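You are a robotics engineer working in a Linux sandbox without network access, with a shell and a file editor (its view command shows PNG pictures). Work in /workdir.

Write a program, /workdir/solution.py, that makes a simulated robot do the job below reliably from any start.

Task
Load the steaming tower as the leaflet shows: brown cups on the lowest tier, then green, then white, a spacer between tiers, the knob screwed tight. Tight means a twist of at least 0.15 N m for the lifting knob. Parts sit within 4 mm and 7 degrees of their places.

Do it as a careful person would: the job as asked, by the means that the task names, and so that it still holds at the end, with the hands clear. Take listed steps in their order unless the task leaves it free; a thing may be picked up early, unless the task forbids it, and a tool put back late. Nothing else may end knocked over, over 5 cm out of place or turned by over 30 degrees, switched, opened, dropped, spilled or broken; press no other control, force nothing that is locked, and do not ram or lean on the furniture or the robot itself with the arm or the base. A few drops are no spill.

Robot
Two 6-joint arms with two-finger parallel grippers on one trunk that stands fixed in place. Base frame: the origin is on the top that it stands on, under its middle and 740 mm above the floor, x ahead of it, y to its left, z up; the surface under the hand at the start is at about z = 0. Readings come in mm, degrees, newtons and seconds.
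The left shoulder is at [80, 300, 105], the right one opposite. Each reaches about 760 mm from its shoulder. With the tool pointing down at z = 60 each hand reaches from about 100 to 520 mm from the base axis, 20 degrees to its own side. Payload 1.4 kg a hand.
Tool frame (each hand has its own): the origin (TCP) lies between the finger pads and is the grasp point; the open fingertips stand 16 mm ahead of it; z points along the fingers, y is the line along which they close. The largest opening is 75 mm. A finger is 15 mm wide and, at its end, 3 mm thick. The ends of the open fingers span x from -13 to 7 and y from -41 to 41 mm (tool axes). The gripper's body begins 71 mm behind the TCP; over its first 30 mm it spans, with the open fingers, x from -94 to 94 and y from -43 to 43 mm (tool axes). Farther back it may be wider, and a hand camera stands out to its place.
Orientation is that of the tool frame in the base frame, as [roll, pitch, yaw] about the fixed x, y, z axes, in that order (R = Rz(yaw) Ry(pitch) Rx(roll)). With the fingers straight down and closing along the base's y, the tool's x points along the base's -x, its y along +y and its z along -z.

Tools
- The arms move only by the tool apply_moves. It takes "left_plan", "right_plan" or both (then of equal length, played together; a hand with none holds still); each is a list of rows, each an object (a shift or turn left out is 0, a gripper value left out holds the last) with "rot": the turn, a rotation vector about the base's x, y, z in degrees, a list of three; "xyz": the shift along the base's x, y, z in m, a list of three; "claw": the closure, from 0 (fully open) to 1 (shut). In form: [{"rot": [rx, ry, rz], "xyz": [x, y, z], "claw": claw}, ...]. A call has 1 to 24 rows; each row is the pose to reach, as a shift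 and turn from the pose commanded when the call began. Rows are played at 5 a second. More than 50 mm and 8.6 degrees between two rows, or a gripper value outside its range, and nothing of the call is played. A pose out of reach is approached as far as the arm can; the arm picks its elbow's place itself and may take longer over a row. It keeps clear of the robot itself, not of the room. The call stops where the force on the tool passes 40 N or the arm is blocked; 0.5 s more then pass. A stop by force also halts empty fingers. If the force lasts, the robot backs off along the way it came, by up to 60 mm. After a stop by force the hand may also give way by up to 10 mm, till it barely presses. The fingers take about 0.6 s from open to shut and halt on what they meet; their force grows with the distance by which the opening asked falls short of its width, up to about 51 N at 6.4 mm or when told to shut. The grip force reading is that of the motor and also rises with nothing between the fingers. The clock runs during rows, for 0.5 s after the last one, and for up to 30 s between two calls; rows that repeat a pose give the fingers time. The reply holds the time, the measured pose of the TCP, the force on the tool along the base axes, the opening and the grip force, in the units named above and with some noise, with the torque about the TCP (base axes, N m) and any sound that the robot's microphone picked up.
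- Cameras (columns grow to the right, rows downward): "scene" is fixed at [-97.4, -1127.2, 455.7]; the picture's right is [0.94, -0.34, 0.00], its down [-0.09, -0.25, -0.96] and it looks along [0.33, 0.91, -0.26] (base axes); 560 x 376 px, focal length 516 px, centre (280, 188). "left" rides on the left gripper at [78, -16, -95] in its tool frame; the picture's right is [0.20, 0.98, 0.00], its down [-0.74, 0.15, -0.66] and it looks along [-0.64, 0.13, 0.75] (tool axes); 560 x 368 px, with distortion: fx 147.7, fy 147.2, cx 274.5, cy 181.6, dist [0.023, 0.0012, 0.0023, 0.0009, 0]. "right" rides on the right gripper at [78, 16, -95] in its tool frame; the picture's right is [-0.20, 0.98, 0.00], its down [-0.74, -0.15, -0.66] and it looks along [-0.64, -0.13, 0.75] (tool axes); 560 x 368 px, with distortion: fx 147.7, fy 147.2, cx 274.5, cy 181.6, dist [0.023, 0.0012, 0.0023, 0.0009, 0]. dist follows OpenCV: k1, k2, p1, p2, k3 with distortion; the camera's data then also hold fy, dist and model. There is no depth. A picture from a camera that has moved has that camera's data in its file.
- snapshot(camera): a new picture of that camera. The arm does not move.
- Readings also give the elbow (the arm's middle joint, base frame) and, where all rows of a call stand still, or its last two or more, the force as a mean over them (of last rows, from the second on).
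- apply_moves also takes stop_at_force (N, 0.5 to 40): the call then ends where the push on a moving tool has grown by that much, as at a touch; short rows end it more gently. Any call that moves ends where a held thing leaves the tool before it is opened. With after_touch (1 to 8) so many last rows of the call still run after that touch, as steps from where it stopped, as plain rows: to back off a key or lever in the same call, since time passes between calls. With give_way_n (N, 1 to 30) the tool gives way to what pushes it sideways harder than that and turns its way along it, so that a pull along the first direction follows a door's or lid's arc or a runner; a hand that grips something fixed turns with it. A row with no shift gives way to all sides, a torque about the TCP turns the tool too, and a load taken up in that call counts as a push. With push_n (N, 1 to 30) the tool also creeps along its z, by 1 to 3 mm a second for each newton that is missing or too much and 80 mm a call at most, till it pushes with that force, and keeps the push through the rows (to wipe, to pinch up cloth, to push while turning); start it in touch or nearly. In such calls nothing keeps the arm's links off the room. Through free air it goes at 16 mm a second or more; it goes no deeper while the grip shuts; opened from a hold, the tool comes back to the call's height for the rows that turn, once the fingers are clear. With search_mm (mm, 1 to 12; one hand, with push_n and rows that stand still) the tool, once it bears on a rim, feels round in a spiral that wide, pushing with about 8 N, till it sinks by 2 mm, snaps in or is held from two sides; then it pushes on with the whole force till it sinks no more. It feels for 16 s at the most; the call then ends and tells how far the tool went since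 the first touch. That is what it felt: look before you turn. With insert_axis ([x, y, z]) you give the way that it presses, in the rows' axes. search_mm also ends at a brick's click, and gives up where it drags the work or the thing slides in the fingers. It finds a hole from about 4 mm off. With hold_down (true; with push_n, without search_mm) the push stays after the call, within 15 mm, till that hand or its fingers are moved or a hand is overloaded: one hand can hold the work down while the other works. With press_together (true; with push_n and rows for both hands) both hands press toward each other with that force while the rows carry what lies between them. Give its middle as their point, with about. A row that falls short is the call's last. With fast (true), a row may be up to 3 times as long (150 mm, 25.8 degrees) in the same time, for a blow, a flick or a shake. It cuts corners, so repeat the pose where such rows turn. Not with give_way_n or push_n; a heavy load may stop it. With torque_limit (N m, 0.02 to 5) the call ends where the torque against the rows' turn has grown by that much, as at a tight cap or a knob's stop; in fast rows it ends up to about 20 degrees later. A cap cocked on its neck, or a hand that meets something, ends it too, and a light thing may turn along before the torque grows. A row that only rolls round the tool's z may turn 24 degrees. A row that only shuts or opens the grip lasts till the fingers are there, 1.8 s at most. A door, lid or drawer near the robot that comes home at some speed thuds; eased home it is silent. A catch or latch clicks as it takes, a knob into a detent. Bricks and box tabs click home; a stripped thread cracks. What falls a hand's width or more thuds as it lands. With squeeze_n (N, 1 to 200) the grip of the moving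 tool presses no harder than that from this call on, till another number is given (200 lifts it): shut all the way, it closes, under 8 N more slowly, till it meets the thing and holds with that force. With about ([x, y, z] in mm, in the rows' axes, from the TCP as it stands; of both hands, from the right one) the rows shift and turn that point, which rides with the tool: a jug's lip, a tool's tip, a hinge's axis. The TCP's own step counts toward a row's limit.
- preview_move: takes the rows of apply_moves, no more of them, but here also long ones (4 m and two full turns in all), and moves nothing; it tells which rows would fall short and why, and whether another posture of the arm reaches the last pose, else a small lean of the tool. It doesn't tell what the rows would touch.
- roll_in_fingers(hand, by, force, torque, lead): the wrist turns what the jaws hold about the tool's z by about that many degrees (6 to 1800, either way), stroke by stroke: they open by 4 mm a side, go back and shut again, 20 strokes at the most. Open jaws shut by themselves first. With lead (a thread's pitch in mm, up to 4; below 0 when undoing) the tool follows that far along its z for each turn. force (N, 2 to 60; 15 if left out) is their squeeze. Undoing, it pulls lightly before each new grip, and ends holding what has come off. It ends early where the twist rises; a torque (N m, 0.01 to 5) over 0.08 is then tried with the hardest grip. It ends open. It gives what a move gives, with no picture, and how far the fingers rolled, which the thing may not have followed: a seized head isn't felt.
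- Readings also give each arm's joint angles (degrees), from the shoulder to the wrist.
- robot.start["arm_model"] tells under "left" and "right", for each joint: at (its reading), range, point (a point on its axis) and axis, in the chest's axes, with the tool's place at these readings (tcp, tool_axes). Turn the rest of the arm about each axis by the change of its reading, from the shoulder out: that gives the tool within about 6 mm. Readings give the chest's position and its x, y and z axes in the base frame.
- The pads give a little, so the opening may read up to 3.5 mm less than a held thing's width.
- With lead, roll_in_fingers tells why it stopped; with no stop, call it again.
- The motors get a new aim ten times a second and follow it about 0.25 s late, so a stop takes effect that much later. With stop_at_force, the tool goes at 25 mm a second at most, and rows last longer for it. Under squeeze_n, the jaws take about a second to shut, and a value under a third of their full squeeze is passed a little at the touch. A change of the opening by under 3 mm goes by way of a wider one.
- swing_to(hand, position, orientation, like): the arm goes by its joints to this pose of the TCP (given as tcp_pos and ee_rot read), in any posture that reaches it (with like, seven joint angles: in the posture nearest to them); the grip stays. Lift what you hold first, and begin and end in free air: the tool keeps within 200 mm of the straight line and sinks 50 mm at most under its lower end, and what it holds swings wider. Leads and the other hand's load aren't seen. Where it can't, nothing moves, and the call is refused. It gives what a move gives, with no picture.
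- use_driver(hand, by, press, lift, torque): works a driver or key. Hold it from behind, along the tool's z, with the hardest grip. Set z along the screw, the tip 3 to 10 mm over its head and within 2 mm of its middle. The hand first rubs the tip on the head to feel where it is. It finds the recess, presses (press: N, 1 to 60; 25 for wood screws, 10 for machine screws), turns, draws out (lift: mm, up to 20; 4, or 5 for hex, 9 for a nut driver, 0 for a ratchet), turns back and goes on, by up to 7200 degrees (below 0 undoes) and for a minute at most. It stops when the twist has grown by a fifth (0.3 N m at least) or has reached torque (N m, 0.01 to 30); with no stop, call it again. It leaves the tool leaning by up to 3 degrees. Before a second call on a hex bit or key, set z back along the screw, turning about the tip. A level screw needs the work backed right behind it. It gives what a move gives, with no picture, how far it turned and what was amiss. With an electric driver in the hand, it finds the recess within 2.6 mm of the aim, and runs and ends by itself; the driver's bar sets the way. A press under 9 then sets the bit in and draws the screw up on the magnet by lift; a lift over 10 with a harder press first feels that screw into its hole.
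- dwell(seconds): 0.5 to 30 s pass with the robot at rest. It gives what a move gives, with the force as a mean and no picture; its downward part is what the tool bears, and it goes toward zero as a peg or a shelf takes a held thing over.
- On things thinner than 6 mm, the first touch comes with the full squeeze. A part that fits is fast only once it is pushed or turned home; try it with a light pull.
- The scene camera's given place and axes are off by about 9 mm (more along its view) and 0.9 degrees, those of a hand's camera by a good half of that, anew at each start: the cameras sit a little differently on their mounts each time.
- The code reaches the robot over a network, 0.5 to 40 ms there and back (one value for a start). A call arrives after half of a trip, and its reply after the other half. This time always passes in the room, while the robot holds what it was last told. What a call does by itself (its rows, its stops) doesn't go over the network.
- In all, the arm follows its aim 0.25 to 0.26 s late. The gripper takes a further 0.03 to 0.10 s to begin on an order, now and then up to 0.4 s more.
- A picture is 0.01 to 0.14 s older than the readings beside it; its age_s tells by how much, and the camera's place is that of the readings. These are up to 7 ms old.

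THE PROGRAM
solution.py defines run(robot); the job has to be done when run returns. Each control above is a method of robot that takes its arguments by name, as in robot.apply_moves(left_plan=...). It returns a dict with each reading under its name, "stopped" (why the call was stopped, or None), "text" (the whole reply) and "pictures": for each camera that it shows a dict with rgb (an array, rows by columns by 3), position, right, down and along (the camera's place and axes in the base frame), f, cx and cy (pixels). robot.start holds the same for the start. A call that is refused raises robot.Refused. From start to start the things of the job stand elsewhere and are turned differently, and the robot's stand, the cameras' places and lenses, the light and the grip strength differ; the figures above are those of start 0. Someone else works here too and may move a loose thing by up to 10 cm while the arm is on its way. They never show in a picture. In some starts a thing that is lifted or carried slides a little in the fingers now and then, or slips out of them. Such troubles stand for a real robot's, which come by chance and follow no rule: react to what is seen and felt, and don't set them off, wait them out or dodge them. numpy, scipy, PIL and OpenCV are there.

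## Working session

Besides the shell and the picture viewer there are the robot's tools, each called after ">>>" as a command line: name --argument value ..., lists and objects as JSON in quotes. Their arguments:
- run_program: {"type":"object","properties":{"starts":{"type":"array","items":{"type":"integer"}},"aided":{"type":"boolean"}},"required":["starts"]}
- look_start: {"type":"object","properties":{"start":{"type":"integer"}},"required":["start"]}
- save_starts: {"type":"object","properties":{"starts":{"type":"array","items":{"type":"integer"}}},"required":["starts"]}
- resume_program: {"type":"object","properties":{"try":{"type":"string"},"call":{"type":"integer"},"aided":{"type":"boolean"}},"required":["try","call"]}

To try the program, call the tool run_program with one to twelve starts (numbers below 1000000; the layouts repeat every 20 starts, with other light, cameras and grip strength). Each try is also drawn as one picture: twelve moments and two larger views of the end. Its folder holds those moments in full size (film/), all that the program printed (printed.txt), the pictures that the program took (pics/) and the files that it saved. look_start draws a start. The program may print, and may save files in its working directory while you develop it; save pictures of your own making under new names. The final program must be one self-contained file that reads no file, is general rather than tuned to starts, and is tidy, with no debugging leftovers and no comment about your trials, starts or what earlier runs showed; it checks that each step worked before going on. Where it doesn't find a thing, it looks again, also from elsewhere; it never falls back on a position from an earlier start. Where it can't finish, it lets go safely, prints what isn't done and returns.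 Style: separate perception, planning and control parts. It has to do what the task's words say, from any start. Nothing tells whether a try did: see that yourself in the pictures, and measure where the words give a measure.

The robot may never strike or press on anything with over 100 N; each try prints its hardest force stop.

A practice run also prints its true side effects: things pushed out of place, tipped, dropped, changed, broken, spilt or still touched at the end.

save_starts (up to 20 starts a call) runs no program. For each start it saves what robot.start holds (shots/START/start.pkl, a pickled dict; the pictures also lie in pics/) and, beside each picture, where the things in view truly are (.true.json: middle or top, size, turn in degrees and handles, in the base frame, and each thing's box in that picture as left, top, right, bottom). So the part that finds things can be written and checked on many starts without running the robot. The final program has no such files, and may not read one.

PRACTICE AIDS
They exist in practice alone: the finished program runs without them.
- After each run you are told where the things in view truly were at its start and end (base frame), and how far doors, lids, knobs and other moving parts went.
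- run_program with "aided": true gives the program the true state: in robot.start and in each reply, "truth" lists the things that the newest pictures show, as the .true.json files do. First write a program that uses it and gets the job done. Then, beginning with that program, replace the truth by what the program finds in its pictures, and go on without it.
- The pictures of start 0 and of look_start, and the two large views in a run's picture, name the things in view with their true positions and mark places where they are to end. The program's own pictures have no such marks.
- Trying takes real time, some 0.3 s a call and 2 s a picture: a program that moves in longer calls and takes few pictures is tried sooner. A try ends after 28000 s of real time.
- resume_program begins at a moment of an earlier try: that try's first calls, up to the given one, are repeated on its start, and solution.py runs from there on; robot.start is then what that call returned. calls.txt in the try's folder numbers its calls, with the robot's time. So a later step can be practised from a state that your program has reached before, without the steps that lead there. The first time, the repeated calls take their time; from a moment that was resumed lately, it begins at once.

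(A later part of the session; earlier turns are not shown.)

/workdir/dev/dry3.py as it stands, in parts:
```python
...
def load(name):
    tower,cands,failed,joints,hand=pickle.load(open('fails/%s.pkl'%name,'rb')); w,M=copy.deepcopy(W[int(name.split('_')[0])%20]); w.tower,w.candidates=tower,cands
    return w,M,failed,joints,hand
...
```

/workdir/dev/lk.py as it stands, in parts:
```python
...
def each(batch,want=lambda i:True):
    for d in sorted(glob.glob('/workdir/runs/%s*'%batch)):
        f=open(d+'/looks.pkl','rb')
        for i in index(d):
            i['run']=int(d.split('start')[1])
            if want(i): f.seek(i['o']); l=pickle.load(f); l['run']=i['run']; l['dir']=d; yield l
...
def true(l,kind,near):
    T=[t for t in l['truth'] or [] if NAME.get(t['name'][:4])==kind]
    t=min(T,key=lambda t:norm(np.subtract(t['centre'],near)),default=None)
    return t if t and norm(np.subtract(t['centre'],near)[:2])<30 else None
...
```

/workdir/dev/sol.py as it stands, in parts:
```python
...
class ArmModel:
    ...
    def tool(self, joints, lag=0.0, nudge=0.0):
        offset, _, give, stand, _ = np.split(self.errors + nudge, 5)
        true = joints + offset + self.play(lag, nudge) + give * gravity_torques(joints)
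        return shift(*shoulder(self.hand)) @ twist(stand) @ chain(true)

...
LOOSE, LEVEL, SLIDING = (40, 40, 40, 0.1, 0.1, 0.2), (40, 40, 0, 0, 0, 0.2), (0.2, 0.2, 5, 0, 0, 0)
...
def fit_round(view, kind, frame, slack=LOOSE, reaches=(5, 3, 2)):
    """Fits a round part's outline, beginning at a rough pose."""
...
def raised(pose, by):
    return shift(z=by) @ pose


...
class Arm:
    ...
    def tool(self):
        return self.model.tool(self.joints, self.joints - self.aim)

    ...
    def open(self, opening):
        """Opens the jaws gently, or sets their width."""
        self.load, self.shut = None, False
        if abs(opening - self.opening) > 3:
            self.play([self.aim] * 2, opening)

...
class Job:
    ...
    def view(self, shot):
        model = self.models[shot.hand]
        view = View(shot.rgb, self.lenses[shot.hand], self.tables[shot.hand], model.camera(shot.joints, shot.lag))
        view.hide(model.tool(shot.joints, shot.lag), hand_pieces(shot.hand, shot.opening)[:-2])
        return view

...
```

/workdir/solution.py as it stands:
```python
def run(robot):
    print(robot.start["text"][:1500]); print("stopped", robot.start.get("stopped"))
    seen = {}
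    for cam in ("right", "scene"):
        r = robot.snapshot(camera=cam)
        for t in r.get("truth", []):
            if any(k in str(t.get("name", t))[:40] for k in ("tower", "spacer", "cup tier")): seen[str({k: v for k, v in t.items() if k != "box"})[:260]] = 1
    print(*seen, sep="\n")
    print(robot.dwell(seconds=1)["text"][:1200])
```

>>> resume_program --try "025_start318" --call 336 --aided true

```text
start 318: the program ran to its end; ended at 517 s after 3 calls; force stops 0; side effects: tower base is still touched; tower spacer2 is still touched; picture: runs/028_start318/film.png
truly, at the start (base frame, mm): tower base middle [337.0, -54.0, 66.0], turned -93.0 degrees; bean cake cup middle [335.0, -377.0, 13.0], turned -43.0 degrees; bean cake cup middle [168.0, -175.0, 13.0], turned -76.0 degrees; bean cake cup middle [499.0, -280.0, 13.0], turned 20.0 degrees; bean cake cup middle [417.0, -282.0, 13.0], turned -121.0 degrees; tier spacer middle [142.0, -18.0, 13.0], turned -99.0 degrees; cup tier middle [402.0, 149.0, 9.0], turned -83.0 degrees; pandan cake cup middle [202.0, -398.0, 13.0], turned 15.0 degrees; pandan cake cup middle [499.0, -197.0, 13.0], turned -27.0 degrees; pandan cake cup middle [335.0, -277.0, 13.0], turned 93.0 degrees; pandan cake cup middle [605.0, -330.0, 13.0], turned 92.0 degrees; tier spacer middle [144.0, 96.0, 13.0], turned 55.0 degrees; cup tier middle [219.0, 350.0, 9.0], turned 179.0 degrees; shrimp cake cup middle [463.0, -379.0, 13.0], turned -42.0 degrees; shrimp cake cup middle [299.0, -193.0, 13.0], turned 59.0 degrees; shrimp cake cup middle [205.0, -263.0, 13.0], turned -71.0 degrees
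truly, at the end (base frame, mm): tower base middle [211.0, 99.0, 66.0], turned -63.0 degrees; bean cake cup middle [166.0, 75.0, 20.0], turned 119.0 degrees; cup tier middle [402.0, 149.0, 9.0], turned -83.0 degrees; pandan cake cup middle [232.0, 52.0, 63.0], turned 161.0 degrees; pandan cake cup middle [165.0, 77.0, 63.0], turned 96.0 degrees; pandan cake cup middle [256.0, 119.0, 63.0], turned 172.0 degrees; pandan cake cup middle [190.0, 144.0, 63.0], turned 13.0 degrees; tier spacer middle [207.0, 98.0, 127.0], turned 75.0 degrees; cup tier middle [210.0, 99.0, 68.0], turned -65.0 degrees; shrimp cake cup middle [463.0, -379.0, 13.0], turned -42.0 degrees; shrimp cake cup middle [205.0, -263.0, 13.0], turned -71.0 degrees; shrimp cake cup middle [398.0, -187.0, 13.0], turned -177.0 degrees; lifting knob middle [479.0, 9.0, 14.0], turned -98.0 degrees; folded orange t-shirt middle [266.0, 705.0, 31.0], turned -89.0 degrees; folded orange t-shirt middle [258.0, 697.0, 10.0], turned -91.0 degrees; tower leaflet middle [637.0, -30.0, 133.0], turned -90.0 degrees
time_s: 515.0
left_tcp_pos: [196.4, 458.4, 184.9]
left_ee_rot: [179.5, 3.3, -134.8]
left_wrist_force: [-0.7, -0.1, 0.1]
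left_mean force: [0.28, 0.1, 0.05]
left_torque: [0.01, 0.0, 0.0]
left_width: 35.9
left_grasp_force: 0.1
left_joint angles: [-48.4, -5.7, 0.0, 95.7, 86.6, 90.3, -3.1]
left_elbow: [59.0, 293.7, 368.4]
right_tcp_pos: [194.7, 100.5, 148.3]
right_ee_rot: [-166.8, 25.5, -103.3]
right_wrist_force: [7.3, -4.9, 25.8]
right_mean force: [6.83, -5.1, 25.88]
right_torque: [-0.3, 0.0, -0.1]
right_width: 6.4
right_grasp_force: 29.1
right_joint angles: [76.6, 19.5, 0.0, 78.4, 56.6, 103.2, -0.1]
right_elbow: [87.3, -195.6, 355.5]
right joints allow a turn about the tool's z of: [120.0, -120.0]
chest position: [0.2, 0.0, 105.0]
chest axes: [[1.0, 0.0, 0.0002], [0.0, 1.0, 0.0001], [-0.0002, -0.0001, 1.0]]
stopped None
{'name': 'tower base', 'centre': [211.0, 99.0, 66.0], 'size': [164.0, 164.0, 132.0], 'yaw': -63.0, 'tilt': 0, 'foot_top_z': [0.0, 132.0]}
{'name': 'cup tier', 'centre': [402.0, 149.0, 9.0], 'size': [164.0, 164.0, 17.0], 'yaw': -83.0, 'tilt': 0, 'foot_top_z': [0.0, 17.0]}
{'name': 'tier spacer', 'centre': [206.0, 98.0, 127.0], 'size': [20.0, 20.0, 26.0], 'yaw': 75.0, 'tilt': 24, 'foot_top_z': [109.0, 144.0]}
{'name': 'cup tier', 'centre': [210.0, 99.0, 68.0], 'size': [164.0, 164.0, 17.0], 'yaw': -65.0, 'tilt': 0, 'foot_top_z': [59.0, 76.0]}
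{'name': 'tower leaflet', 'centre': [637.0, -30.0, 133.0], 'size': [420.0, 193.0, 265.0], 'yaw': -90.0, 'tilt': 0, 'foot_top_z': [0.0, 265.0]}
time_s: 516.6
left_tcp_pos: [196.4, 458.4, 184.9]
left_ee_rot: [179.5, 3.3, -134.8]
left_wrist_force: [0.9, -0.4, 0.5]
left_mean force: [0.33, -0.13, 0.26]
left_torque: [0.02, 0.01, 0.01]
left_width: 35.9
left_grasp_force: 0.1
left_joint angles: [-48.4, -5.7, 0.0, 95.7, 86.6, 90.3, -3.1]
left_elbow: [59.0, 293.7, 368.4]
right_tcp_pos: [195.0, 100.7, 148.0]
right_ee_rot: [-166.7, 25.6, -103.4]
right_wrist_force: [8.1, -6.0, 25.0]
right_mean force: [7.5, -5.32, 25.95]
right_torque: [-0.29, 0.01, -0.11]
right_width: 6.1
right_grasp_force: 28.9
right_joint angles: [76.5, 19.5, 0.0, 78.4, 56.5, 103.2, -0.1]
right_elbow: [87.3, -195.6, 355.5]
chest position: [0.2, 0.0, 105.0]
chest axes: [[1.0, 0.0, 0.0001], [0.0, 1.0, 0.0001], [-0.0001, -0.0001, 1.0]]
```

```bash
cd /workdir; cp dev/build_024.py solution.py; grep -n "SLIDING" src/*.py; sed -n '1,330p' src/20_view.py
```

```text
src/20_view.py:208:LOOSE, LEVEL, SLIDING = (40, 40, 40, 0.1, 0.1, 0.2), (40, 40, 0, 0, 0, 0.2), (0.2, 0.2, 5, 0, 0, 0)
src/60_job.py:129:        load.pose = inverse(arm.tool) @ refit(view, load.kind, arm.tool @ load.pose, SLIDING)

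# ======================================================================================
# Perception: pictures
# ======================================================================================

# Colours as (log red/green, log blue/green), in a picture balanced on the table top.
TABLE = (-0.2, -0.07)
# The colour, and its spread, of a part's wall and of a cup's filling and topping.
GREY = ((0, 0), 0.09)
COLOURS = {"brown cup": (((0.44, -0.42), 0.2), GREY, ((0.12, -0.76), (0.14, 0.25))),
           "green cup": (((-0.47, -0.24), 0.11), ((-0.18, -0.32), (0.08, 0.13)), GREY),
           "white cup": (GREY, GREY, ((0.56, -0.57), 0.18)),
           "spacer": (GREY,), "knob": (GREY,)}


def tint(rgb):
    logs = np.log(np.maximum(rgb[..., :3], 0) + 0.03)
    return logs[..., ::2] - logs[..., 1:2]


def likeness(tints, colour, spread):
    away = (tints - np.float32(colour)) / np.float32(spread)
    return np.exp(-0.5 * (away[..., 0] ** 2 + away[..., 1] ** 2))


def greyness(tints):
    """0 on the table, 1 on anything grey or warmer."""
    return np.clip(1 + (0.65 * tints[..., 0] + 0.35 * tints[..., 1]) / 0.155, 0, 1)


def bare(rgb):
    """Where the colours are those of the bare table."""
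    return (likeness(tint(rgb), TABLE, (0.07, 0.05)) > 0.4) & (rgb[..., 1] > 0.5)


def brightness(rgb):
    return rgb[..., :3] @ np.float32([0.45, 0.35, 0.2])


def table_colour(rgb):
    """The mean colour of the table top: the commonest greenish one in the picture."""
    small = cv2.resize(rgb, None, fx=0.25, fy=0.25, interpolation=cv2.INTER_AREA)
    small = small.reshape(-1, 3).astype(np.float32)
    tints = tint(small / 140)
    weight = likeness(tints, TABLE, 0.06) * (small[:, 1] > 60)
    for spread in (0.04, 0.02, 0.02, 0.02):
        weight = likeness(tints, np.average(tints, 0, weight + 1e-9), spread) * (small[:, 1] > 60)
    return np.average(small, 0, weight + 1e-9)


def grid(half, step):
    """Points of a level square; columns run along x, rows along y."""
    line = np.arange(-round(half / step), round(half / step) + 1, dtype=np.float32) * step
    x, y = np.meshgrid(line, line)
    return np.dstack([x, y, np.zeros_like(x)])


def ring_mean(image, step, inner, outer):
    radius = norm(grid(outer, step))
    kernel = ((radius >= inner) & (radius <= outer)).astype(np.float32)
    return cv2.filter2D(image.astype(np.float32), -1, kernel / kernel.sum(),
                        borderType=cv2.BORDER_CONSTANT)


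def peaks(score, least, apart):
    """Row and column of the local maxima, best first."""
    tops = np.argwhere((score > least) & (score >= cv2.dilate(score, np.ones((apart, apart)))))
    return sorted(map(tuple, tops), key=lambda at: -score[at])


class Lens:
    def __init__(self, picture):
        self.focal = np.array([picture["f"], picture.get("fy", picture["f"])])
        self.centre = np.array([picture["cx"], picture["cy"]]) - 0.5
        self.distortion = picture.get("dist", np.zeros(5))

    def pixels(self, points):
        """Column and row of points in the camera's frame; those behind it land far outside."""
        depth = np.maximum(points[..., 2], 1e-3)
        x, y = np.clip(points[..., 0] / depth, -9, 9), np.clip(points[..., 1] / depth, -9, 9)
        k1, k2, p1, p2, k3 = self.distortion
        r = x * x + y * y
        gain = 1 + r * (k1 + r * (k2 + r * k3))
        bent = np.stack([x * gain + 2 * p1 * x * y + p2 * (r + 2 * x * x),
                         y * gain + p1 * (r + 2 * y * y) + 2 * p2 * x * y], axis=-1)
        return bent * self.focal + self.centre


class View:
    """A hand camera's picture, balanced on the table, with the pose that it was taken from."""

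    def __init__(self, rgb, lens, table, camera):
        balance = np.exp([TABLE[0], 0, TABLE[1]]) / table
        self.image = np.dstack([rgb * balance.astype(np.float32), np.ones(rgb.shape[:2])]).astype(np.float32)
        self.lens, self.camera = lens, camera

    def copy(self):
        return copy.deepcopy(self)

    def pixels(self, frame, points):
        return self.lens.pixels(carry(inverse(self.camera) @ frame, points))

    def eye(self, frame):
        return (inverse(frame) @ self.camera)[:3, 3]

    def sample(self, frame, points, method=cv2.INTER_LINEAR):
        """Colours at a 2-D array of points of a frame, and which of them can be seen."""
        values = cv2.remap(self.image, self.pixels(frame, points).astype(np.float32), None, method)
        return values[..., :3], values[..., 3] > 0.99

    def paint(self, mask, frame, pieces, value=1):
        """Marks in a mask where convex pieces, given by their corners, appear."""
        for corners in pieces:
            local = carry(inverse(self.camera) @ frame, corners)
            local = local[local[:, 2] > 0.2 * norm(local)]
            if len(local) > 2:
                cv2.fillConvexPoly(mask, cv2.convexHull(self.lens.pixels(local).round().astype(np.int32)), value)

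    def cover(self, frame, pieces, windows=()):
        mask = np.zeros(self.image.shape[:2], np.uint8)
        self.paint(mask, frame, pieces)
        self.paint(mask, frame, windows, 0)
        return mask

    def hide(self, frame, pieces, margin=1, windows=()):
        self.image[cv2.dilate(self.cover(frame, pieces, windows), np.ones((2 * margin + 1,) * 2)) > 0, 3] = 0

    def pixel_size(self, frame, points, ways):
        """How far an edge across each way must move to move by one pixel."""
        here = self.pixels(frame, points)
        out = self.pixels(frame, points + ways) - here
        along = self.pixels(frame, points + np.cross([0, 0, 1], ways)) - here
        return norm(along) / (abs(out[:, 0] * along[:, 1] - out[:, 1] * along[:, 0]) + 1e-9) + 1e-3


@dataclass
class Sighting:
    kind: str
    pose: np.ndarray
    information: np.ndarray     # inverse covariance of a twist of that pose
    share: float                # how much of the part's outline or pattern was found


def adjust(view, frame, points, ways, offsets, slack, blur=0.0, roughness=0.05):
    """Moves a frame so that points of its plane appear shifted by offsets along their ways.

    slack bounds the six parts of the twist, blur a common bias of the offsets in pixels.
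    Gives the new frame, its information matrix and which points agree with it."""
    ray = points - view.eye(frame)
    pull = ways - np.outer((ray * ways).sum(1) / ray[:, 2], [0, 0, 1])
    size = view.pixel_size(frame, points, ways)
    noise = 0.25 * size + roughness
    system = np.c_[pull, np.cross(points, pull), size] / noise[:, None]
    wanted = offsets / noise
    prior = np.diag(1 / (np.r_[slack, blur] + 1e-6) ** 2)
    weight = np.ones(len(points))
    for scale in (12, 8, 5, 3, 2, 2, 2):
        normal = system.T @ (system * weight[:, None])
        step = np.linalg.solve(normal + prior, system.T @ (weight * wanted))
        miss = system @ step - wanted
        weight = 1 / (1 + (miss / scale) ** 2) ** 2
    information = normal[:6, :6] - np.outer(normal[:6, 6], normal[6, :6]) / (normal + prior)[6, 6]
    return frame @ twist(step[:6]), information, abs(miss) < 2.5


def radial_edges(view, frame, points, ways, reach, mix, order=1):
    """Offsets along ways to a colour mix's steepest fall (order 1) or sharpest ridge (order 2),
    where there is one, and where one could be seen."""
    steps = np.linspace(-reach - 1.5, reach + 1.5, 41)
    rgb, seen = view.sample(frame, points[:, None] + steps[:, None] * ways[:, None], cv2.INTER_CUBIC)
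    pitch, levels = steps[1] - steps[0], rgb @ np.float32(mix)
    levels -= levels.mean(1, keepdims=True)
    mark = -ndimage.gaussian_filter1d(levels, 0.4 * order / pitch, order=order, mode="nearest")
    rows, best = np.arange(len(points)), mark[:, 1:-1].argmax(1) + 1
    before, top, after = (mark[rows, best + k] for k in (-1, 0, 1))
    offsets = steps[best] + pitch * np.clip(0.5 * (before - after) / (before - 2 * top + after - 1e-9), -1, 1)
    clear = ndimage.minimum_filter1d(seen, int(2 / pitch) | 1)[rows, best]
    strong = top * (view.pixel_size(frame, points, ways) / pitch) ** order > 0.03 / order ** 2
    return offsets, clear & strong & (abs(offsets) < reach), clear & seen[:, len(steps) // 2]


def outline(eye, circles, ways, choose):
    """Outline of coaxial circles (radius, height) as seen on the plane through the origin."""
    radius, height = np.array(circles, float).T
    scale = eye[2] / (eye[2] - height)
    rims = (np.outer(1 - scale, eye * [1, 1, 0])[:, None] + (scale * radius)[:, None, None] * ways)
    return rims[choose((rims * ways).sum(2), axis=0), np.arange(len(ways))]


@dataclass(frozen=True)
class Outline:
    """The clearest outline of a round part."""
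    circles: tuple
    choose: callable        # argmin for the circles' overlap, argmax for their hull
    mix: tuple              # of the colours that marks it
    order: int = 1          # 1 for an edge, 2 for a ridge
    roughness: float = 0.05


OUTLINES = {
    "brown cup": Outline(((24.1, -0.3), (23.0, -2.1)), np.argmin, (0, 0.5, 0.5)),
    "green cup": Outline(((24.0, -0.4), (22.85, -2.3)), np.argmin, (1, 0.5, -0.8)),
    "white cup": Outline(((12.55, -1.7),), np.argmax, (1, 0, -1), roughness=0.9),
    "spacer": Outline(((9.2, -0.5),), np.argmax, (1, 0, 0), order=2),
    "knob": Outline(PROFILE["knob"], np.argmax, (0, -1, 0), roughness=0.3),
}
RIM_WAYS = compass(48)
LOOSE, LEVEL, SLIDING = (40, 40, 40, 0.1, 0.1, 0.2), (40, 40, 0, 0, 0, 0.2), (0.2, 0.2, 5, 0, 0, 0)


def rim_offsets(view, kind, frame, reach):
    """Points of a round part's outline, their outward ways and how far out they are seen;
    then how many points could have been seen."""
    mark = OUTLINES[kind]
    points = outline(view.eye(frame), mark.circles, RIM_WAYS, mark.choose)
    offsets, found, clear = radial_edges(view, frame, points, RIM_WAYS, reach + 2 * mark.roughness,
                                         mark.mix, mark.order)
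    return points[found], RIM_WAYS[found], offsets[found], clear.sum()


def fit_round(view, kind, frame, slack=LOOSE, reaches=(5, 3, 2)):
    """Fits a round part's outline, beginning at a rough pose."""
    if view.eye(frame)[2] < 0.25 * norm(view.eye(frame)):
        return None
    for reach in reaches:
        points, ways, offsets, _ = rim_offsets(view, kind, frame, reach)
        if len(points) < 16:
            return None
        frame, information, agree = adjust(view, frame, points, ways, offsets, (*slack[:5], 0), blur=0.4,
                                           roughness=OUTLINES[kind].roughness)
    information[5] = information[:, 5] = 0
    return Sighting(kind, frame, information / 3, agree.sum() / len(RIM_WAYS))


def find_cups(view, frame, half):
    """Cups whose rims lie near the plane of a frame, within a square around its origin."""
    step, points = 3.0, grid(half, 3.0)
    rgb, seen = view.sample(frame, points)
    tints, lit = tint(rgb), seen & (rgb.max(2) > 0.5)
    cups = []
    for kind in CUPS:
        filling, topping = (likeness(tints, *colour) * lit for colour in COLOURS[kind][1:])
        score = ring_mean(topping, step, 0, 11) * ring_mean(filling, step, 16, 22)
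        for at in peaks(score, 0.22, 13)[:8]:
            cup = fit_round(view, kind, frame @ shift(*points[at]))
            if cup and cup.share > 0.65:
                cups.append(cup)
    return cups


def find_spacers(view, frame, half):
    """Spacers: a grey ring round a dark bore, with the table or its mirror image all round."""
    step, points = 1.5, grid(half, 1.5)
    rgb, seen = view.sample(frame, points)
    tints, light = tint(rgb), np.log(rgb[..., 0] + 0.1)
    grey, warm = greyness(tints), tints[..., 0] > 0.07
    ring = ring_mean(light, step, 7.5, 10.5)
    score = (np.clip(ring - ring_mean(light, step, 0, 6), 0, 0.6)
             * np.clip(ring_mean(grey - 2 * warm, step, 7, 10.5) - 1.5 * ring_mean(grey * seen, step, 14, 20), 0, 1)
             * (ring > ring_mean(light, step, 14, 20) - 0.25) * (ring_mean(seen, step, 0, 12) > 0.99))
    spacers = [fit_round(view, "spacer", frame @ shift(*points[at]), LEVEL, (3, 2))
               for at in peaks(score, 0.08, 15)[:6]]
    return [spacer for spacer in spacers if spacer and spacer.share > 0.6]


def shows_bore(view, frame):
    light = brightness(view.sample(frame, np.array([1.0 * RIM_WAYS, 6.5 * RIM_WAYS]))[0])
    return light[0].mean() < 0.8 * np.percentile(light[1], 25)


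def find_knobs(view, frame, half):
    """Upright knobs: a round black head with little else that is black near it."""
    step, points = 2.0, grid(half, 2.0)
    rgb, seen = view.sample(frame @ shift(z=-8), points)
    light = brightness(rgb)
    around = ring_mean(light * seen, step, 26, 40) / (ring_mean(seen, step, 26, 40) + 1e-3)
    black = (light < 0.72 * around) & (norm(tint(rgb)) < 0.25)
    score = ring_mean(black & seen, step, 0, 15) - 2 * ring_mean((light < 0.4) & seen, step, 28, 36)
    knobs = [fit_round(view, "knob", frame @ shift(*points[at]), LEVEL, (6, 4, 3))
             for at in peaks(score, 0.45, 15)[:6]]
    return [knob for knob in knobs if knob and knob.share > 0.7 and not shows_bore(view, knob.pose)]


def hollowness(light, size):
    """The least and the mean curvature of brightness: both are high on a dark spot of that size."""
    light = light - light.mean(axis=(-2, -1), keepdims=True)
    xx, yy, xy = (size ** 2 * ndimage.gaussian_filter(light, size, order, mode="nearest", axes=(-2, -1))
                  for order in ((0, 2), (2, 0), (1, 1)))
    return (xx + yy) / 2 - np.hypot((xx - yy) / 2, xy), (xx + yy) / 2


def vent_offsets(view, frame, reach):
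    """As rim_offsets, for a disc's steam vents; each counts twice, along x and along y."""
    step = 0.5
    window = grid(reach + 5, step)
    side, rim = len(window), 10
    rgb, seen = view.sample(frame, (VENTS[:, None, None] + window).reshape(-1, side, 3))
    light = np.log(brightness(rgb) + 0.06).reshape(-1, side, side)
    hollow, depth = hollowness(light, 1.6 / step)
    clear = ndimage.minimum_filter(seen.reshape(light.shape), (1, 13, 13))
    points, offsets = [], []
    for k, vent in enumerate(VENTS):
        inner = hollow[k, rim:-rim, rim:-rim]
        row, column = np.add(np.unravel_index(inner.argmax(), inner.shape), rim)
        inside = rim < min(row, column) and max(row, column) < side - rim - 1
        if inside and inner.max() > 0.02 and clear[k, row, column]:
            near = np.s_[row - 3:row + 4, column - 3:column + 4]
            weight = np.maximum(depth[k][near] - 0.6 * depth[k][near].max(), 0)
            points += [vent, vent]
            offsets += list(np.tensordot(weight, window[near][..., :2]) / weight.sum())
    ways = np.tile(np.eye(3)[:2], (len(points) // 2, 1))
    return np.reshape(points, (-1, 3)), ways, np.array(offsets), 2 * clear[:, side // 2, side // 2].sum()


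def fit_disc(view, kind, frame, reaches=(6, 4, 2, 1.5), slack=LOOSE):
    """Fits the pattern of steam vents, beginning at a rough pose."""
    for reach in reaches:
        points, ways, offsets, _ = vent_offsets(view, frame, reach)
        if len(points) < 12:
            return None
        frame, information, agree = adjust(view, frame, points, ways, offsets, slack)
    return Sighting(kind, frame, information, agree.reshape(-1, 2).all(1).sum() / len(VENTS))


def disc_template(step, yaw, scale):
    points = grid(100, step) / scale
    template = np.select([norm(points) < RADIUS["tier"], norm(points) < RADIUS["tier"] + 10], [1, -1])
    for hole in carry(turn(Z, yaw), HOLES):
        template[norm(points - hole) < HOLE_RADIUS] = -1
    return (template / abs(template).sum()).astype(np.float32)
```

```bash
cd /workdir; cat src/15_model.py; cat dev/devsol.py; sed -n '40,100p' dev/lk.py; ls runs | awk -F_ '{print $1}' | uniq -c | tr '\n' ' '; ls runs/*/looks.pkl | wc -l; df -h /workdir | tail -1
```

```text
def gravity_torques(joints):
    """Rough load of the arm's own weight on each joint, in N m."""
    pitch = np.cumsum(np.moveaxis(joints, -1, 0)[1:4], axis=0)
    hand = 1.3 * np.sin(pitch[2])
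    fore = hand + 4.4 * np.sin(pitch[1] - 0.24)
    upper = fore + 7.8 * np.sin(pitch[0])
    return np.stack([0 * hand, upper, fore, hand, 0 * hand, 0 * hand], axis=-1)


class ArmModel:
    """Where an arm's tool and camera truly are, given its joint readings.

    The errors are each joint's offset, its play and its give under load, then a twist of the
    arm's stand and a twist of the camera on its mount."""

    SPREAD = np.r_[np.r_[0.5, 0.7, 0.7, 2.5, 2.0, 2.5, [0.1] * 6, [0.15] * 6] * DEG,
                   10, 4, 3, np.r_[0.3, 1.2, 0.2] * DEG, 4, 4, 5, [0.5 * DEG] * 3]

    def __init__(self, hand, rest):
        self.hand = hand
        self.errors = np.zeros(len(self.SPREAD))
        self.expected = self.errors.copy()
        # The readings are truest at the rest posture: errors that move the TCP there are unlikely.
        drift = np.array([(self.tool(rest, nudge=1e-5 * unit) - self.tool(rest))[:3, 3] / 1e-5
                          for unit in np.eye(len(self.SPREAD))])
        self.certainty = np.diag(self.SPREAD ** -2.0) + drift @ drift.T

    def play(self, lag, nudge=0.0):
        return (self.errors + nudge)[6:12] * np.tanh(lag / (0.2 * DEG))

    def tool(self, joints, lag=0.0, nudge=0.0):
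        offset, _, give, stand, _ = np.split(self.errors + nudge, 5)
        true = joints + offset + self.play(lag, nudge) + give * gravity_torques(joints)
        return shift(*shoulder(self.hand)) @ twist(stand) @ chain(true)

    def mount(self, nudge=0.0):
        return MOUNT[self.hand] @ twist((self.errors + nudge)[-6:])

    def camera(self, joints, lag=0.0, nudge=0.0):
        return self.tool(joints, lag, nudge) @ self.mount(nudge)

    def joints(self, pose):
        """The joint readings at which the tool truly has the given pose(s)."""
        offset, _, give, stand, _ = np.split(self.errors, 5)
        foot = shift(*shoulder(self.hand))
        joints = backward(self.hand, foot @ inverse(foot @ twist(stand)) @ pose) - offset
        return joints - give * gravity_torques(joints - give * gravity_torques(joints))


def box(xs, ys, zs):
    return np.array(list(itertools.product(xs, ys, zs)), float)


def hand_pieces(hand, opening):
    """Corners of the convex pieces of a hand in its tool frame; the camera's own come last."""
    half, side = opening / 2, SIDE[hand]
    neck = box((-30, 7.5), (0, 8), [-15])
    finger = [np.r_[box((-5, 5), (0, 3), [16]), neck], np.r_[neck, box((-75, 7.5), (0, 24), [-55])],
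              box((-94, 7.5), (0, 24), (-57, -70))]
    pieces = [(piece + [0, half, 0]) * [1, way, 1] for way in (-1, 1) for piece in finger]
    pieces += [box((-94, 7.5), (-38, 38), (-61, -71)), box((-86, -2), (-46, 46), (-71, -90))]
    pieces += [np.vstack([31 * compass(12) + [-TOOL[0], 0, z] for z in (-98, -195)])]
    pieces += [carry(MOUNT[hand], box((-13, 13), (-13, 13), (-25, 0)))]
    pieces += [np.r_[box([-15], (-6, 6), (-112, -124)), box([85], 16 * side + np.r_[-6, 6], (-98, -110))]]
    return pieces

import sys, traceback; sys.path.insert(0,'/workdir/dev')
import wrap, sol
def run(robot):
    try: sol.run(wrap.install(robot))
    except Exception as e:
        wrap.LOG.write(traceback.format_exc()); wrap.LOG.flush(); raise SystemExit('crash: %r'%e)
            except Exception: break
            a=l['job'].arms[l['shot'].hand]; out.append(dict(o=o,n=l['n'],tag=l['tag'],load=a.load and a.load.kind,stack=len(l['job'].world.tower.stack)))
        pickle.dump(out,open(d+'/idx.pkl','wb'))
    return pickle.load(open(d+'/idx.pkl','rb'))
def each(batch,want=lambda i:True):
    for d in sorted(glob.glob('/workdir/runs/%s*'%batch)):
        f=open(d+'/looks.pkl','rb')
        for i in index(d):
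            i['run']=int(d.split('start')[1])
            if want(i): f.seek(i['o']); l=pickle.load(f); l['run']=i['run']; l['dir']=d; yield l
def one(batch,run,n): return next(each(batch+'_start%d'%run,lambda i:i['n']==n))
def true(l,kind,near):
    T=[t for t in l['truth'] or [] if NAME.get(t['name'][:4])==kind]
    t=min(T,key=lambda t:norm(np.subtract(t['centre'],near)),default=None)
    return t if t and norm(np.subtract(t['centre'],near)[:2])<30 else None
if __name__=='__main__':
    L={l['n']:l for l in looks(sys.argv[1])}
    sheet([lab(L[int(n)]['shot'].rgb,n) for n in sys.argv[2:]],min(3,len(sys.argv)-2),'lk.png')
     10 017       5 018      11 019      12 020      12 021      12 022      12 023      12 024       8 025       1 026       1 027       1 028 52
/dev/vda        252G   24G   58G  30% /
```

```bash
cd /workdir; cp dev/devsol.py solution.py; cat dev/wrap.py
```

```text
"""Dev only: logs calls, pictures and the program's state."""
import pickle,time,copy,functools,traceback,numpy as np,cv2,sol
from sol import *
np.set_printoptions(precision=1,suppress=True,linewidth=220)
class Proxy:
    def __init__(s,r): s.r=r; s.start=r.start; s.Refused=r.Refused; s.n=0; s.f=open('calls.pkl','wb'); s.truth=r.start.get('truth'); s.t=0; pickle.dump(('start',{},dict(r.start)),s.f)
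    def __getattr__(s,name):
        def call(**kw):
            r=getattr(s.r,name)(**kw); s.n+=1; s.t=r.get('time_s',s.t)
            if name=='snapshot': s.truth=r.get('truth')
            pickle.dump((name,kw,dict(r)),s.f); s.f.flush()
            for l in r['text'].split('\n'):
                if r.get('stopped') and l.startswith('time'): say('STOPPED',r['stopped'],[(k,r[k]) for k in r if k.endswith(('torque','width'))])
                if 'sound' in l.lower() or 'heard' in l.lower(): say('SOUND',l)
            return r
        return call
P=None;LOG=None;JOB=None
def say(*a): print('[%d %.0f]'%(P.n,P.t),*a,file=LOG,flush=True)
def v6(T): return np.r_[T[:3,3],Rotation.from_matrix(T[:3,:3]).as_rotvec(degrees=True)]
def hook(o,name,after=None,before=None):
    f=getattr(o,name,None)
    if f is None: return
    def g(*a,**k):
        b=before(*a,**k) if before else None
        try: r=f(*a,**k)
        except Hitch as e:
            if not hasattr(e,'said'): say('HITCH in',name,e); e.said=1
            raise
        if after: after(r,b,*a,**k)
        return r
    setattr(o,name,g)
def freeze(job):
    j=copy.copy(job); j.arms={h:copy.copy(a) for h,a in job.arms.items()}
    for a in j.arms.values(): a.robot=None; a.reply={k:v for k,v in a.reply.items() if k!='pictures'}
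    j.active=job.active and j.arms[job.active.hand]; j.world=copy.copy(job.world); j.world.room=None; j.robot=j.hitches=None
    return j
def install(robot,log='log.txt'):
    global P,LOG
    P=robot if type(robot).__name__=='Replay' else Proxy(robot); LOG=open(log,'w'); looks=open('looks.pkl','wb')
    def looked(v,b,job,arm):
        tag=[f.name for f in traceback.extract_stack() if f.filename.endswith('sol.py')][2:]
        pickle.dump(dict(n=P.n,shot=arm.last_shot,tag='/'.join(tag),job=freeze(job),truth=P.truth),looks); looks.flush()
    hook(Arm,'shoot',lambda r,b,a:setattr(a,'last_shot',r)); hook(Job,'look',looked)
    def surveyed(r,b,job):
        room=copy.copy(job.world.room); room.cells=room.unknown=None; room.distance=room.distance.astype(np.float32); pickle.dump(room,open('room.pkl','wb')); say('tower',v6(job.world.tower.pose),{k[:5]:[p.votes for p in job.world.loose(k)] for k in World.COUNT})
    hook(Job,'survey',surveyed)
    hook(Planner,'choose',lambda m,b,p:say('PLAN',p.kind,m.hand,'cost %.0f'%m.cost,m.part and m.part.pose[:2,3],m.hold is not None and 'tilt %d'%round(np.arcsin(-m.hold[0,2])/DEG),'seat',None if m.seat is None else m.seat[:3,3],'spot',None if m.spot is None else m.spot[:2,3]))
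    hook(sol,'plan_clearing',lambda m,b,*a:m and say('CLEAR',m.part.kind,m.hand,m.part.pose[:2,3],m.spot[:2,3],'cost %.0f'%m.cost))
    hook(Arm,'glide',lambda r,b,a,pose,*x,**k:say('  glide z%.1f'%pose[2,3],'miss',a.miss(pose)[:3],a.miss(pose)[3:]/DEG,'F',np.array(a.reply.get(a.hand+'_mean force',0)),'w',a.opening))
    hook(Arm,'close',lambda r,b,a,*x:say('  closed',a.opening,a.reply[a.hand+'_grasp_force']))
    hook(Job,'check_load',lambda r,b,j,a:say('  hold',a.load.pose[:3,3],'d',(a.load.pose-b)[:3,3],v6(a.load.pose@inverse(b))[3:],'w',a.opening),lambda j,a:a.load.pose.copy())
    hook(Tower,'track',lambda r,b,t,*x,**k:say('  track',r,np.r_[(t.pose-b)[:2,3],wrap(yaw_of(t.pose)-yaw_of(b))/DEG]),lambda t,*x,**k:t.pose.copy())
    for n in ('travel','pick','bring','confirm','stroke','tighten','right','add','set_down','thread','lower'): hook(Job,n)
    def tr(p,r=100): return [(x['name'][:6],*np.round(np.subtract(x['centre'],[p[0],p[1],0]),1).tolist(),x['yaw'],x.get('tilt')) for x in P.truth or [] if norm(np.subtract(x['centre'][:2],p[:2]))<r]
    def placed(r,b,j,a,*x):
        p=j.world.tower.pose@j.world.tower.stack[-1].pose; say('PLACED',j.world.tower.stack[-1].kind,tr(p[:3,3],20))
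    hook(Job,'place',placed)
    hook(Job,'search',lambda r,b,j,k:b and say('FOUND',r and (middle_of(k,r.pose),round(lean_of(r.pose)/DEG),tr(middle_of(k,r.pose),30))),lambda j,k:j.world.lacks(k) and not say('SEARCH',k,[p.votes for p in j.world.loose(k)])); hook(Job,'inspect',lambda r,b,j,p:say('INSPECTED',p,len(r))); hook(Job,'set_down',lambda r,b,j,a,p:say('SETDOWN',p[:3,3],round(lean_of(p)/DEG),tr(p[:3,3],40))); hook(Job,'recover',None,lambda *x:say('RECOVER'))
    F=lambda a:np.array(a.reply.get(a.hand+'_mean force',a.reply[a.hand+'_wrist_force']))
    hook(Arm,'nod',lambda r,b,a,by,**k:say('  nod %.1f moved'%by,(a.tool-b)[:3,3],'F',F(a)),lambda a,*x,**k:a.tool)
    hook(Arm,'feel_down',lambda r,b,a:say('  FEEL moved',(a.tool-b)[:3,3]),lambda a,*x,**k:a.tool)
    hook(Arm,'wind',lambda r,b,a,t,*x:say('  wind',r,'of',5*len(t)-5,'did %.0f'%((yaw_of(b)-yaw_of(a.tool))/DEG%360),'z %.1f'%a.tool[2,3],'F',F(a),'T',a.reply[a.hand+'_torque'][2],'lag6 %.1f'%((a.aim-a.joints)[5]/DEG),(np.array(x[0][-15:])*100).astype(int),[t for t in tr(a.tool[:3,3],20) if t[0] in('tower ','liftin')]),lambda a,*x,**k:a.tool)
    return P
```

>>> run_program --starts '[318]' --aided true

```text
start 318: the program ran to its end; ended at 1140 s after 752 calls; force stops 0; side effects: none; picture: runs/029_start318/film.png
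truly, at the start (base frame, mm): tower base middle [337.0, -54.0, 66.0], turned -93.0 degrees; bean cake cup middle [335.0, -377.0, 13.0], turned -43.0 degrees; bean cake cup middle [168.0, -175.0, 13.0], turned -76.0 degrees; bean cake cup middle [499.0, -280.0, 13.0], turned 20.0 degrees; bean cake cup middle [417.0, -282.0, 13.0], turned -121.0 degrees; tier spacer middle [142.0, -18.0, 13.0], turned -99.0 degrees; cup tier middle [402.0, 149.0, 9.0], turned -83.0 degrees; pandan cake cup middle [202.0, -398.0, 13.0], turned 15.0 degrees; pandan cake cup middle [499.0, -197.0, 13.0], turned -27.0 degrees; pandan cake cup middle [335.0, -277.0, 13.0], turned 93.0 degrees; pandan cake cup middle [605.0, -330.0, 13.0], turned 92.0 degrees; tier spacer middle [144.0, 96.0, 13.0], turned 55.0 degrees; cup tier middle [219.0, 350.0, 9.0], turned 179.0 degrees; shrimp cake cup middle [463.0, -379.0, 13.0], turned -42.0 degrees; shrimp cake cup middle [299.0, -193.0, 13.0], turned 59.0 degrees; shrimp cake cup middle [205.0, -263.0, 13.0], turned -71.0 degrees
truly, at the end (base frame, mm): tower base middle [336.0, -55.0, 66.0], turned -93.0 degrees; bean cake cup middle [285.0, -53.0, 20.0], turned 96.0 degrees; bean cake cup middle [339.0, -4.0, 20.0], turned 99.0 degrees; cup tier middle [336.0, -55.0, 110.0], turned -4.0 degrees; pandan cake cup middle [285.0, -51.0, 63.0], turned 80.0 degrees; pandan cake cup middle [341.0, -4.0, 63.0], turned -10.0 degrees; cup tier middle [336.0, -55.0, 67.0], turned -95.0 degrees; shrimp cake cup middle [287.0, -51.0, 106.0], turned 21.0 degrees; shrimp cake cup middle [386.0, -60.0, 106.0], turned 48.0 degrees; shrimp cake cup middle [332.0, -106.0, 106.0], turned -21.0 degrees; shrimp cake cup middle [340.0, -5.0, 106.0],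 turned -150.0 degrees; lifting knob middle [336.0, -55.0, 133.0], turned -145.0 degrees; end slat middle [333.0, -480.0, 15.0], turned 0.0 degrees; long slat middle [351.0, -534.0, 17.0], turned 1.0 degrees; long slat middle [347.0, -582.0, 17.0], turned 0.0 degrees; long slat middle [343.0, -630.0, 17.0], turned -1.0 degrees
Step 8: the green cup is not where it was.
The tower is loaded and its knob is tight.
```

```bash
cd /workdir; cp dev/build_024.py solution.py; grep -A26 "PLAN spacer" runs/029_start318/log.txt | cut -c1-170 | tail -30; cd dev; cat > t60.py <<'E'
from lk import *
import sol
rows=[]
for b in sys.argv[1:]:
  for l in each(b,lambda i:'check_load' in i['tag']):
    j=l['job']; a=j.arms[l['shot'].hand]; v=j.view(l['shot']); k=a.load.kind; P=a.tool@a.load.pose
    if k=='tier': continue
    r=[]
    for dz in (0,-4,-8,-12,4,8):
        f=fit_round(v,k,raised(P,dz),SLIDING,(4,2))
        r.append((f.share,(f.pose-P)[2,3]) if f else (0,np.nan))
    t=true(l,k,P[:3,3])
    rows.append(dict(b=b,run=l['run'],n=l['n'],kind=k,tag=l['tag'],r=np.array(r),z=P[2,3],true=t and t['foot_top_z'][1]))
pickle.dump(rows,open('t60.pkl','wb')); print(len(rows))
E
time python t60.py 020 021 023 029
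```

```text
[181 282]   glide z23.5 miss [-0.3 -0.1  1.1] [-0.5 -0.2  0.2] F [-0.4  1.   1.2] w 44.1
[183 283]   closed 23.2 49.8
--
[314 486] PLAN spacer right cost 3 [144.8  97.9] tilt 10 seat [ 0.   0.  82.7] spot None
[317 494]   track 0 [0. 0. 0.]
[318 496]   glide z45.7 miss [-0.7  0.1 -0.2] [-0.   0.2  0.1] F [0.4 0.2 1.2] w 42.9
[319 498]   glide z29.7 miss [-0.2  0.6  0.6] [-0.1 -0.   0.1] F [0.2 0.4 1.3] w 41.8
[321 499]   glide z29.7 miss [-0.3 -0.4  0.4] [-0.2 -0.5  0.1] F [-0.2  0.4  0.2] w 41.8
[322 501]   closed 21.0 29.1
[324 503]   glide z75.0 miss [ 0.1 -1.6 -1.8] [-0.6  0.  -0.1] F [ 0.3 -0.2 -2.2] w 21.0
[325 503]   hold [-2.3  0.   4.5] d [ 0.  0. -0.] [-0. -0.  0.] w 21.0
[327 507]   hold [-2.3  0.   4.5] d [-0. -0.  0.] [-0.  0.  0.] w 20.9
[327 507]   track 61 [-0.   2.1  0.2]
[329 509]   hold [-2.3  0.   4.5] d [-0.  0.  0.] [0. 0. 0.] w 20.9
[329 509]   track 55 [-0.2 -0.3 -0.1]
[330 510]   glide z167.5 miss [-1.1 -0.7  0.1] [-0.3  0.4 -0.3] F [3.4 2.  1.3] w 20.9
[331 512]   glide z167.5 miss [ 0.4  0.3 -0.3] [-0.1  0.2 -0.2] F [1.4 1.1 0.5] w 20.9
[332 514]   nod -34.6 moved [  3.1   3.6 -32.6] F [-0.4 -0.7  0.1]
[333 514]   hold [-2.3  0.   4.5] d [-0. -0.  0.] [-0. -0. -0.] w 20.9
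[334 515]   glide z106.0 miss [1.1 0.8 0.3] [ 0.  -0.3  0.3] F [3.3 2.2 0.8] w 20.9
[335 515]   hold [-2.3 -0.   4.5] d [-0. -0.  0.] [-0. -0. -0.] w 20.9
[337 518]   glide z158.0 miss [-0.5 -1.   1.1] [-0.1 -0.5  0.1] F [-2.9 -3.  -2.5] w 34.0
[338 518]   track 55 [-0.  -0.4 -0.3]
[338 518] PLACED spacer [('tower ', -0.4, -0.2, 66.0, -93.0, 0), ('tier s', -0.4, -0.2, 46.0, -137.0, 0), ('tier s', -0.4, -0.2, 89.0, 21.0, 0), ('cup ti', -0.4, 0.8, 68.
[338 518] PLAN tier left cost 10 [403.2 147.2] tilt -10 seat [ 0.  0. 86.] spot None
[343 533]   track 0 [0. 0. 0.]
[344 535]   glide z39.5 miss [ 0.6 -0.7 -1.1] [-0.1  0.  -0.2] F [-0.8  0.4  0.8] w 43.7
[345 536]   glide z23.5 miss [ 1.  -0.4  1.1] [-0.1 -0.6 -0.2] F [ 0.9 -0.2  0.3] w 43.7
[346 537]   glide z23.5 miss [ 0.7 -0.4  0.9] [-0.1 -0.5 -0.2] F [-1.1  0.7  0.6] w 43.7
[348 539]   closed 22.6 50.1
2449
real	0m59.551s
user	0m48.635s
sys	0m2.961s
```

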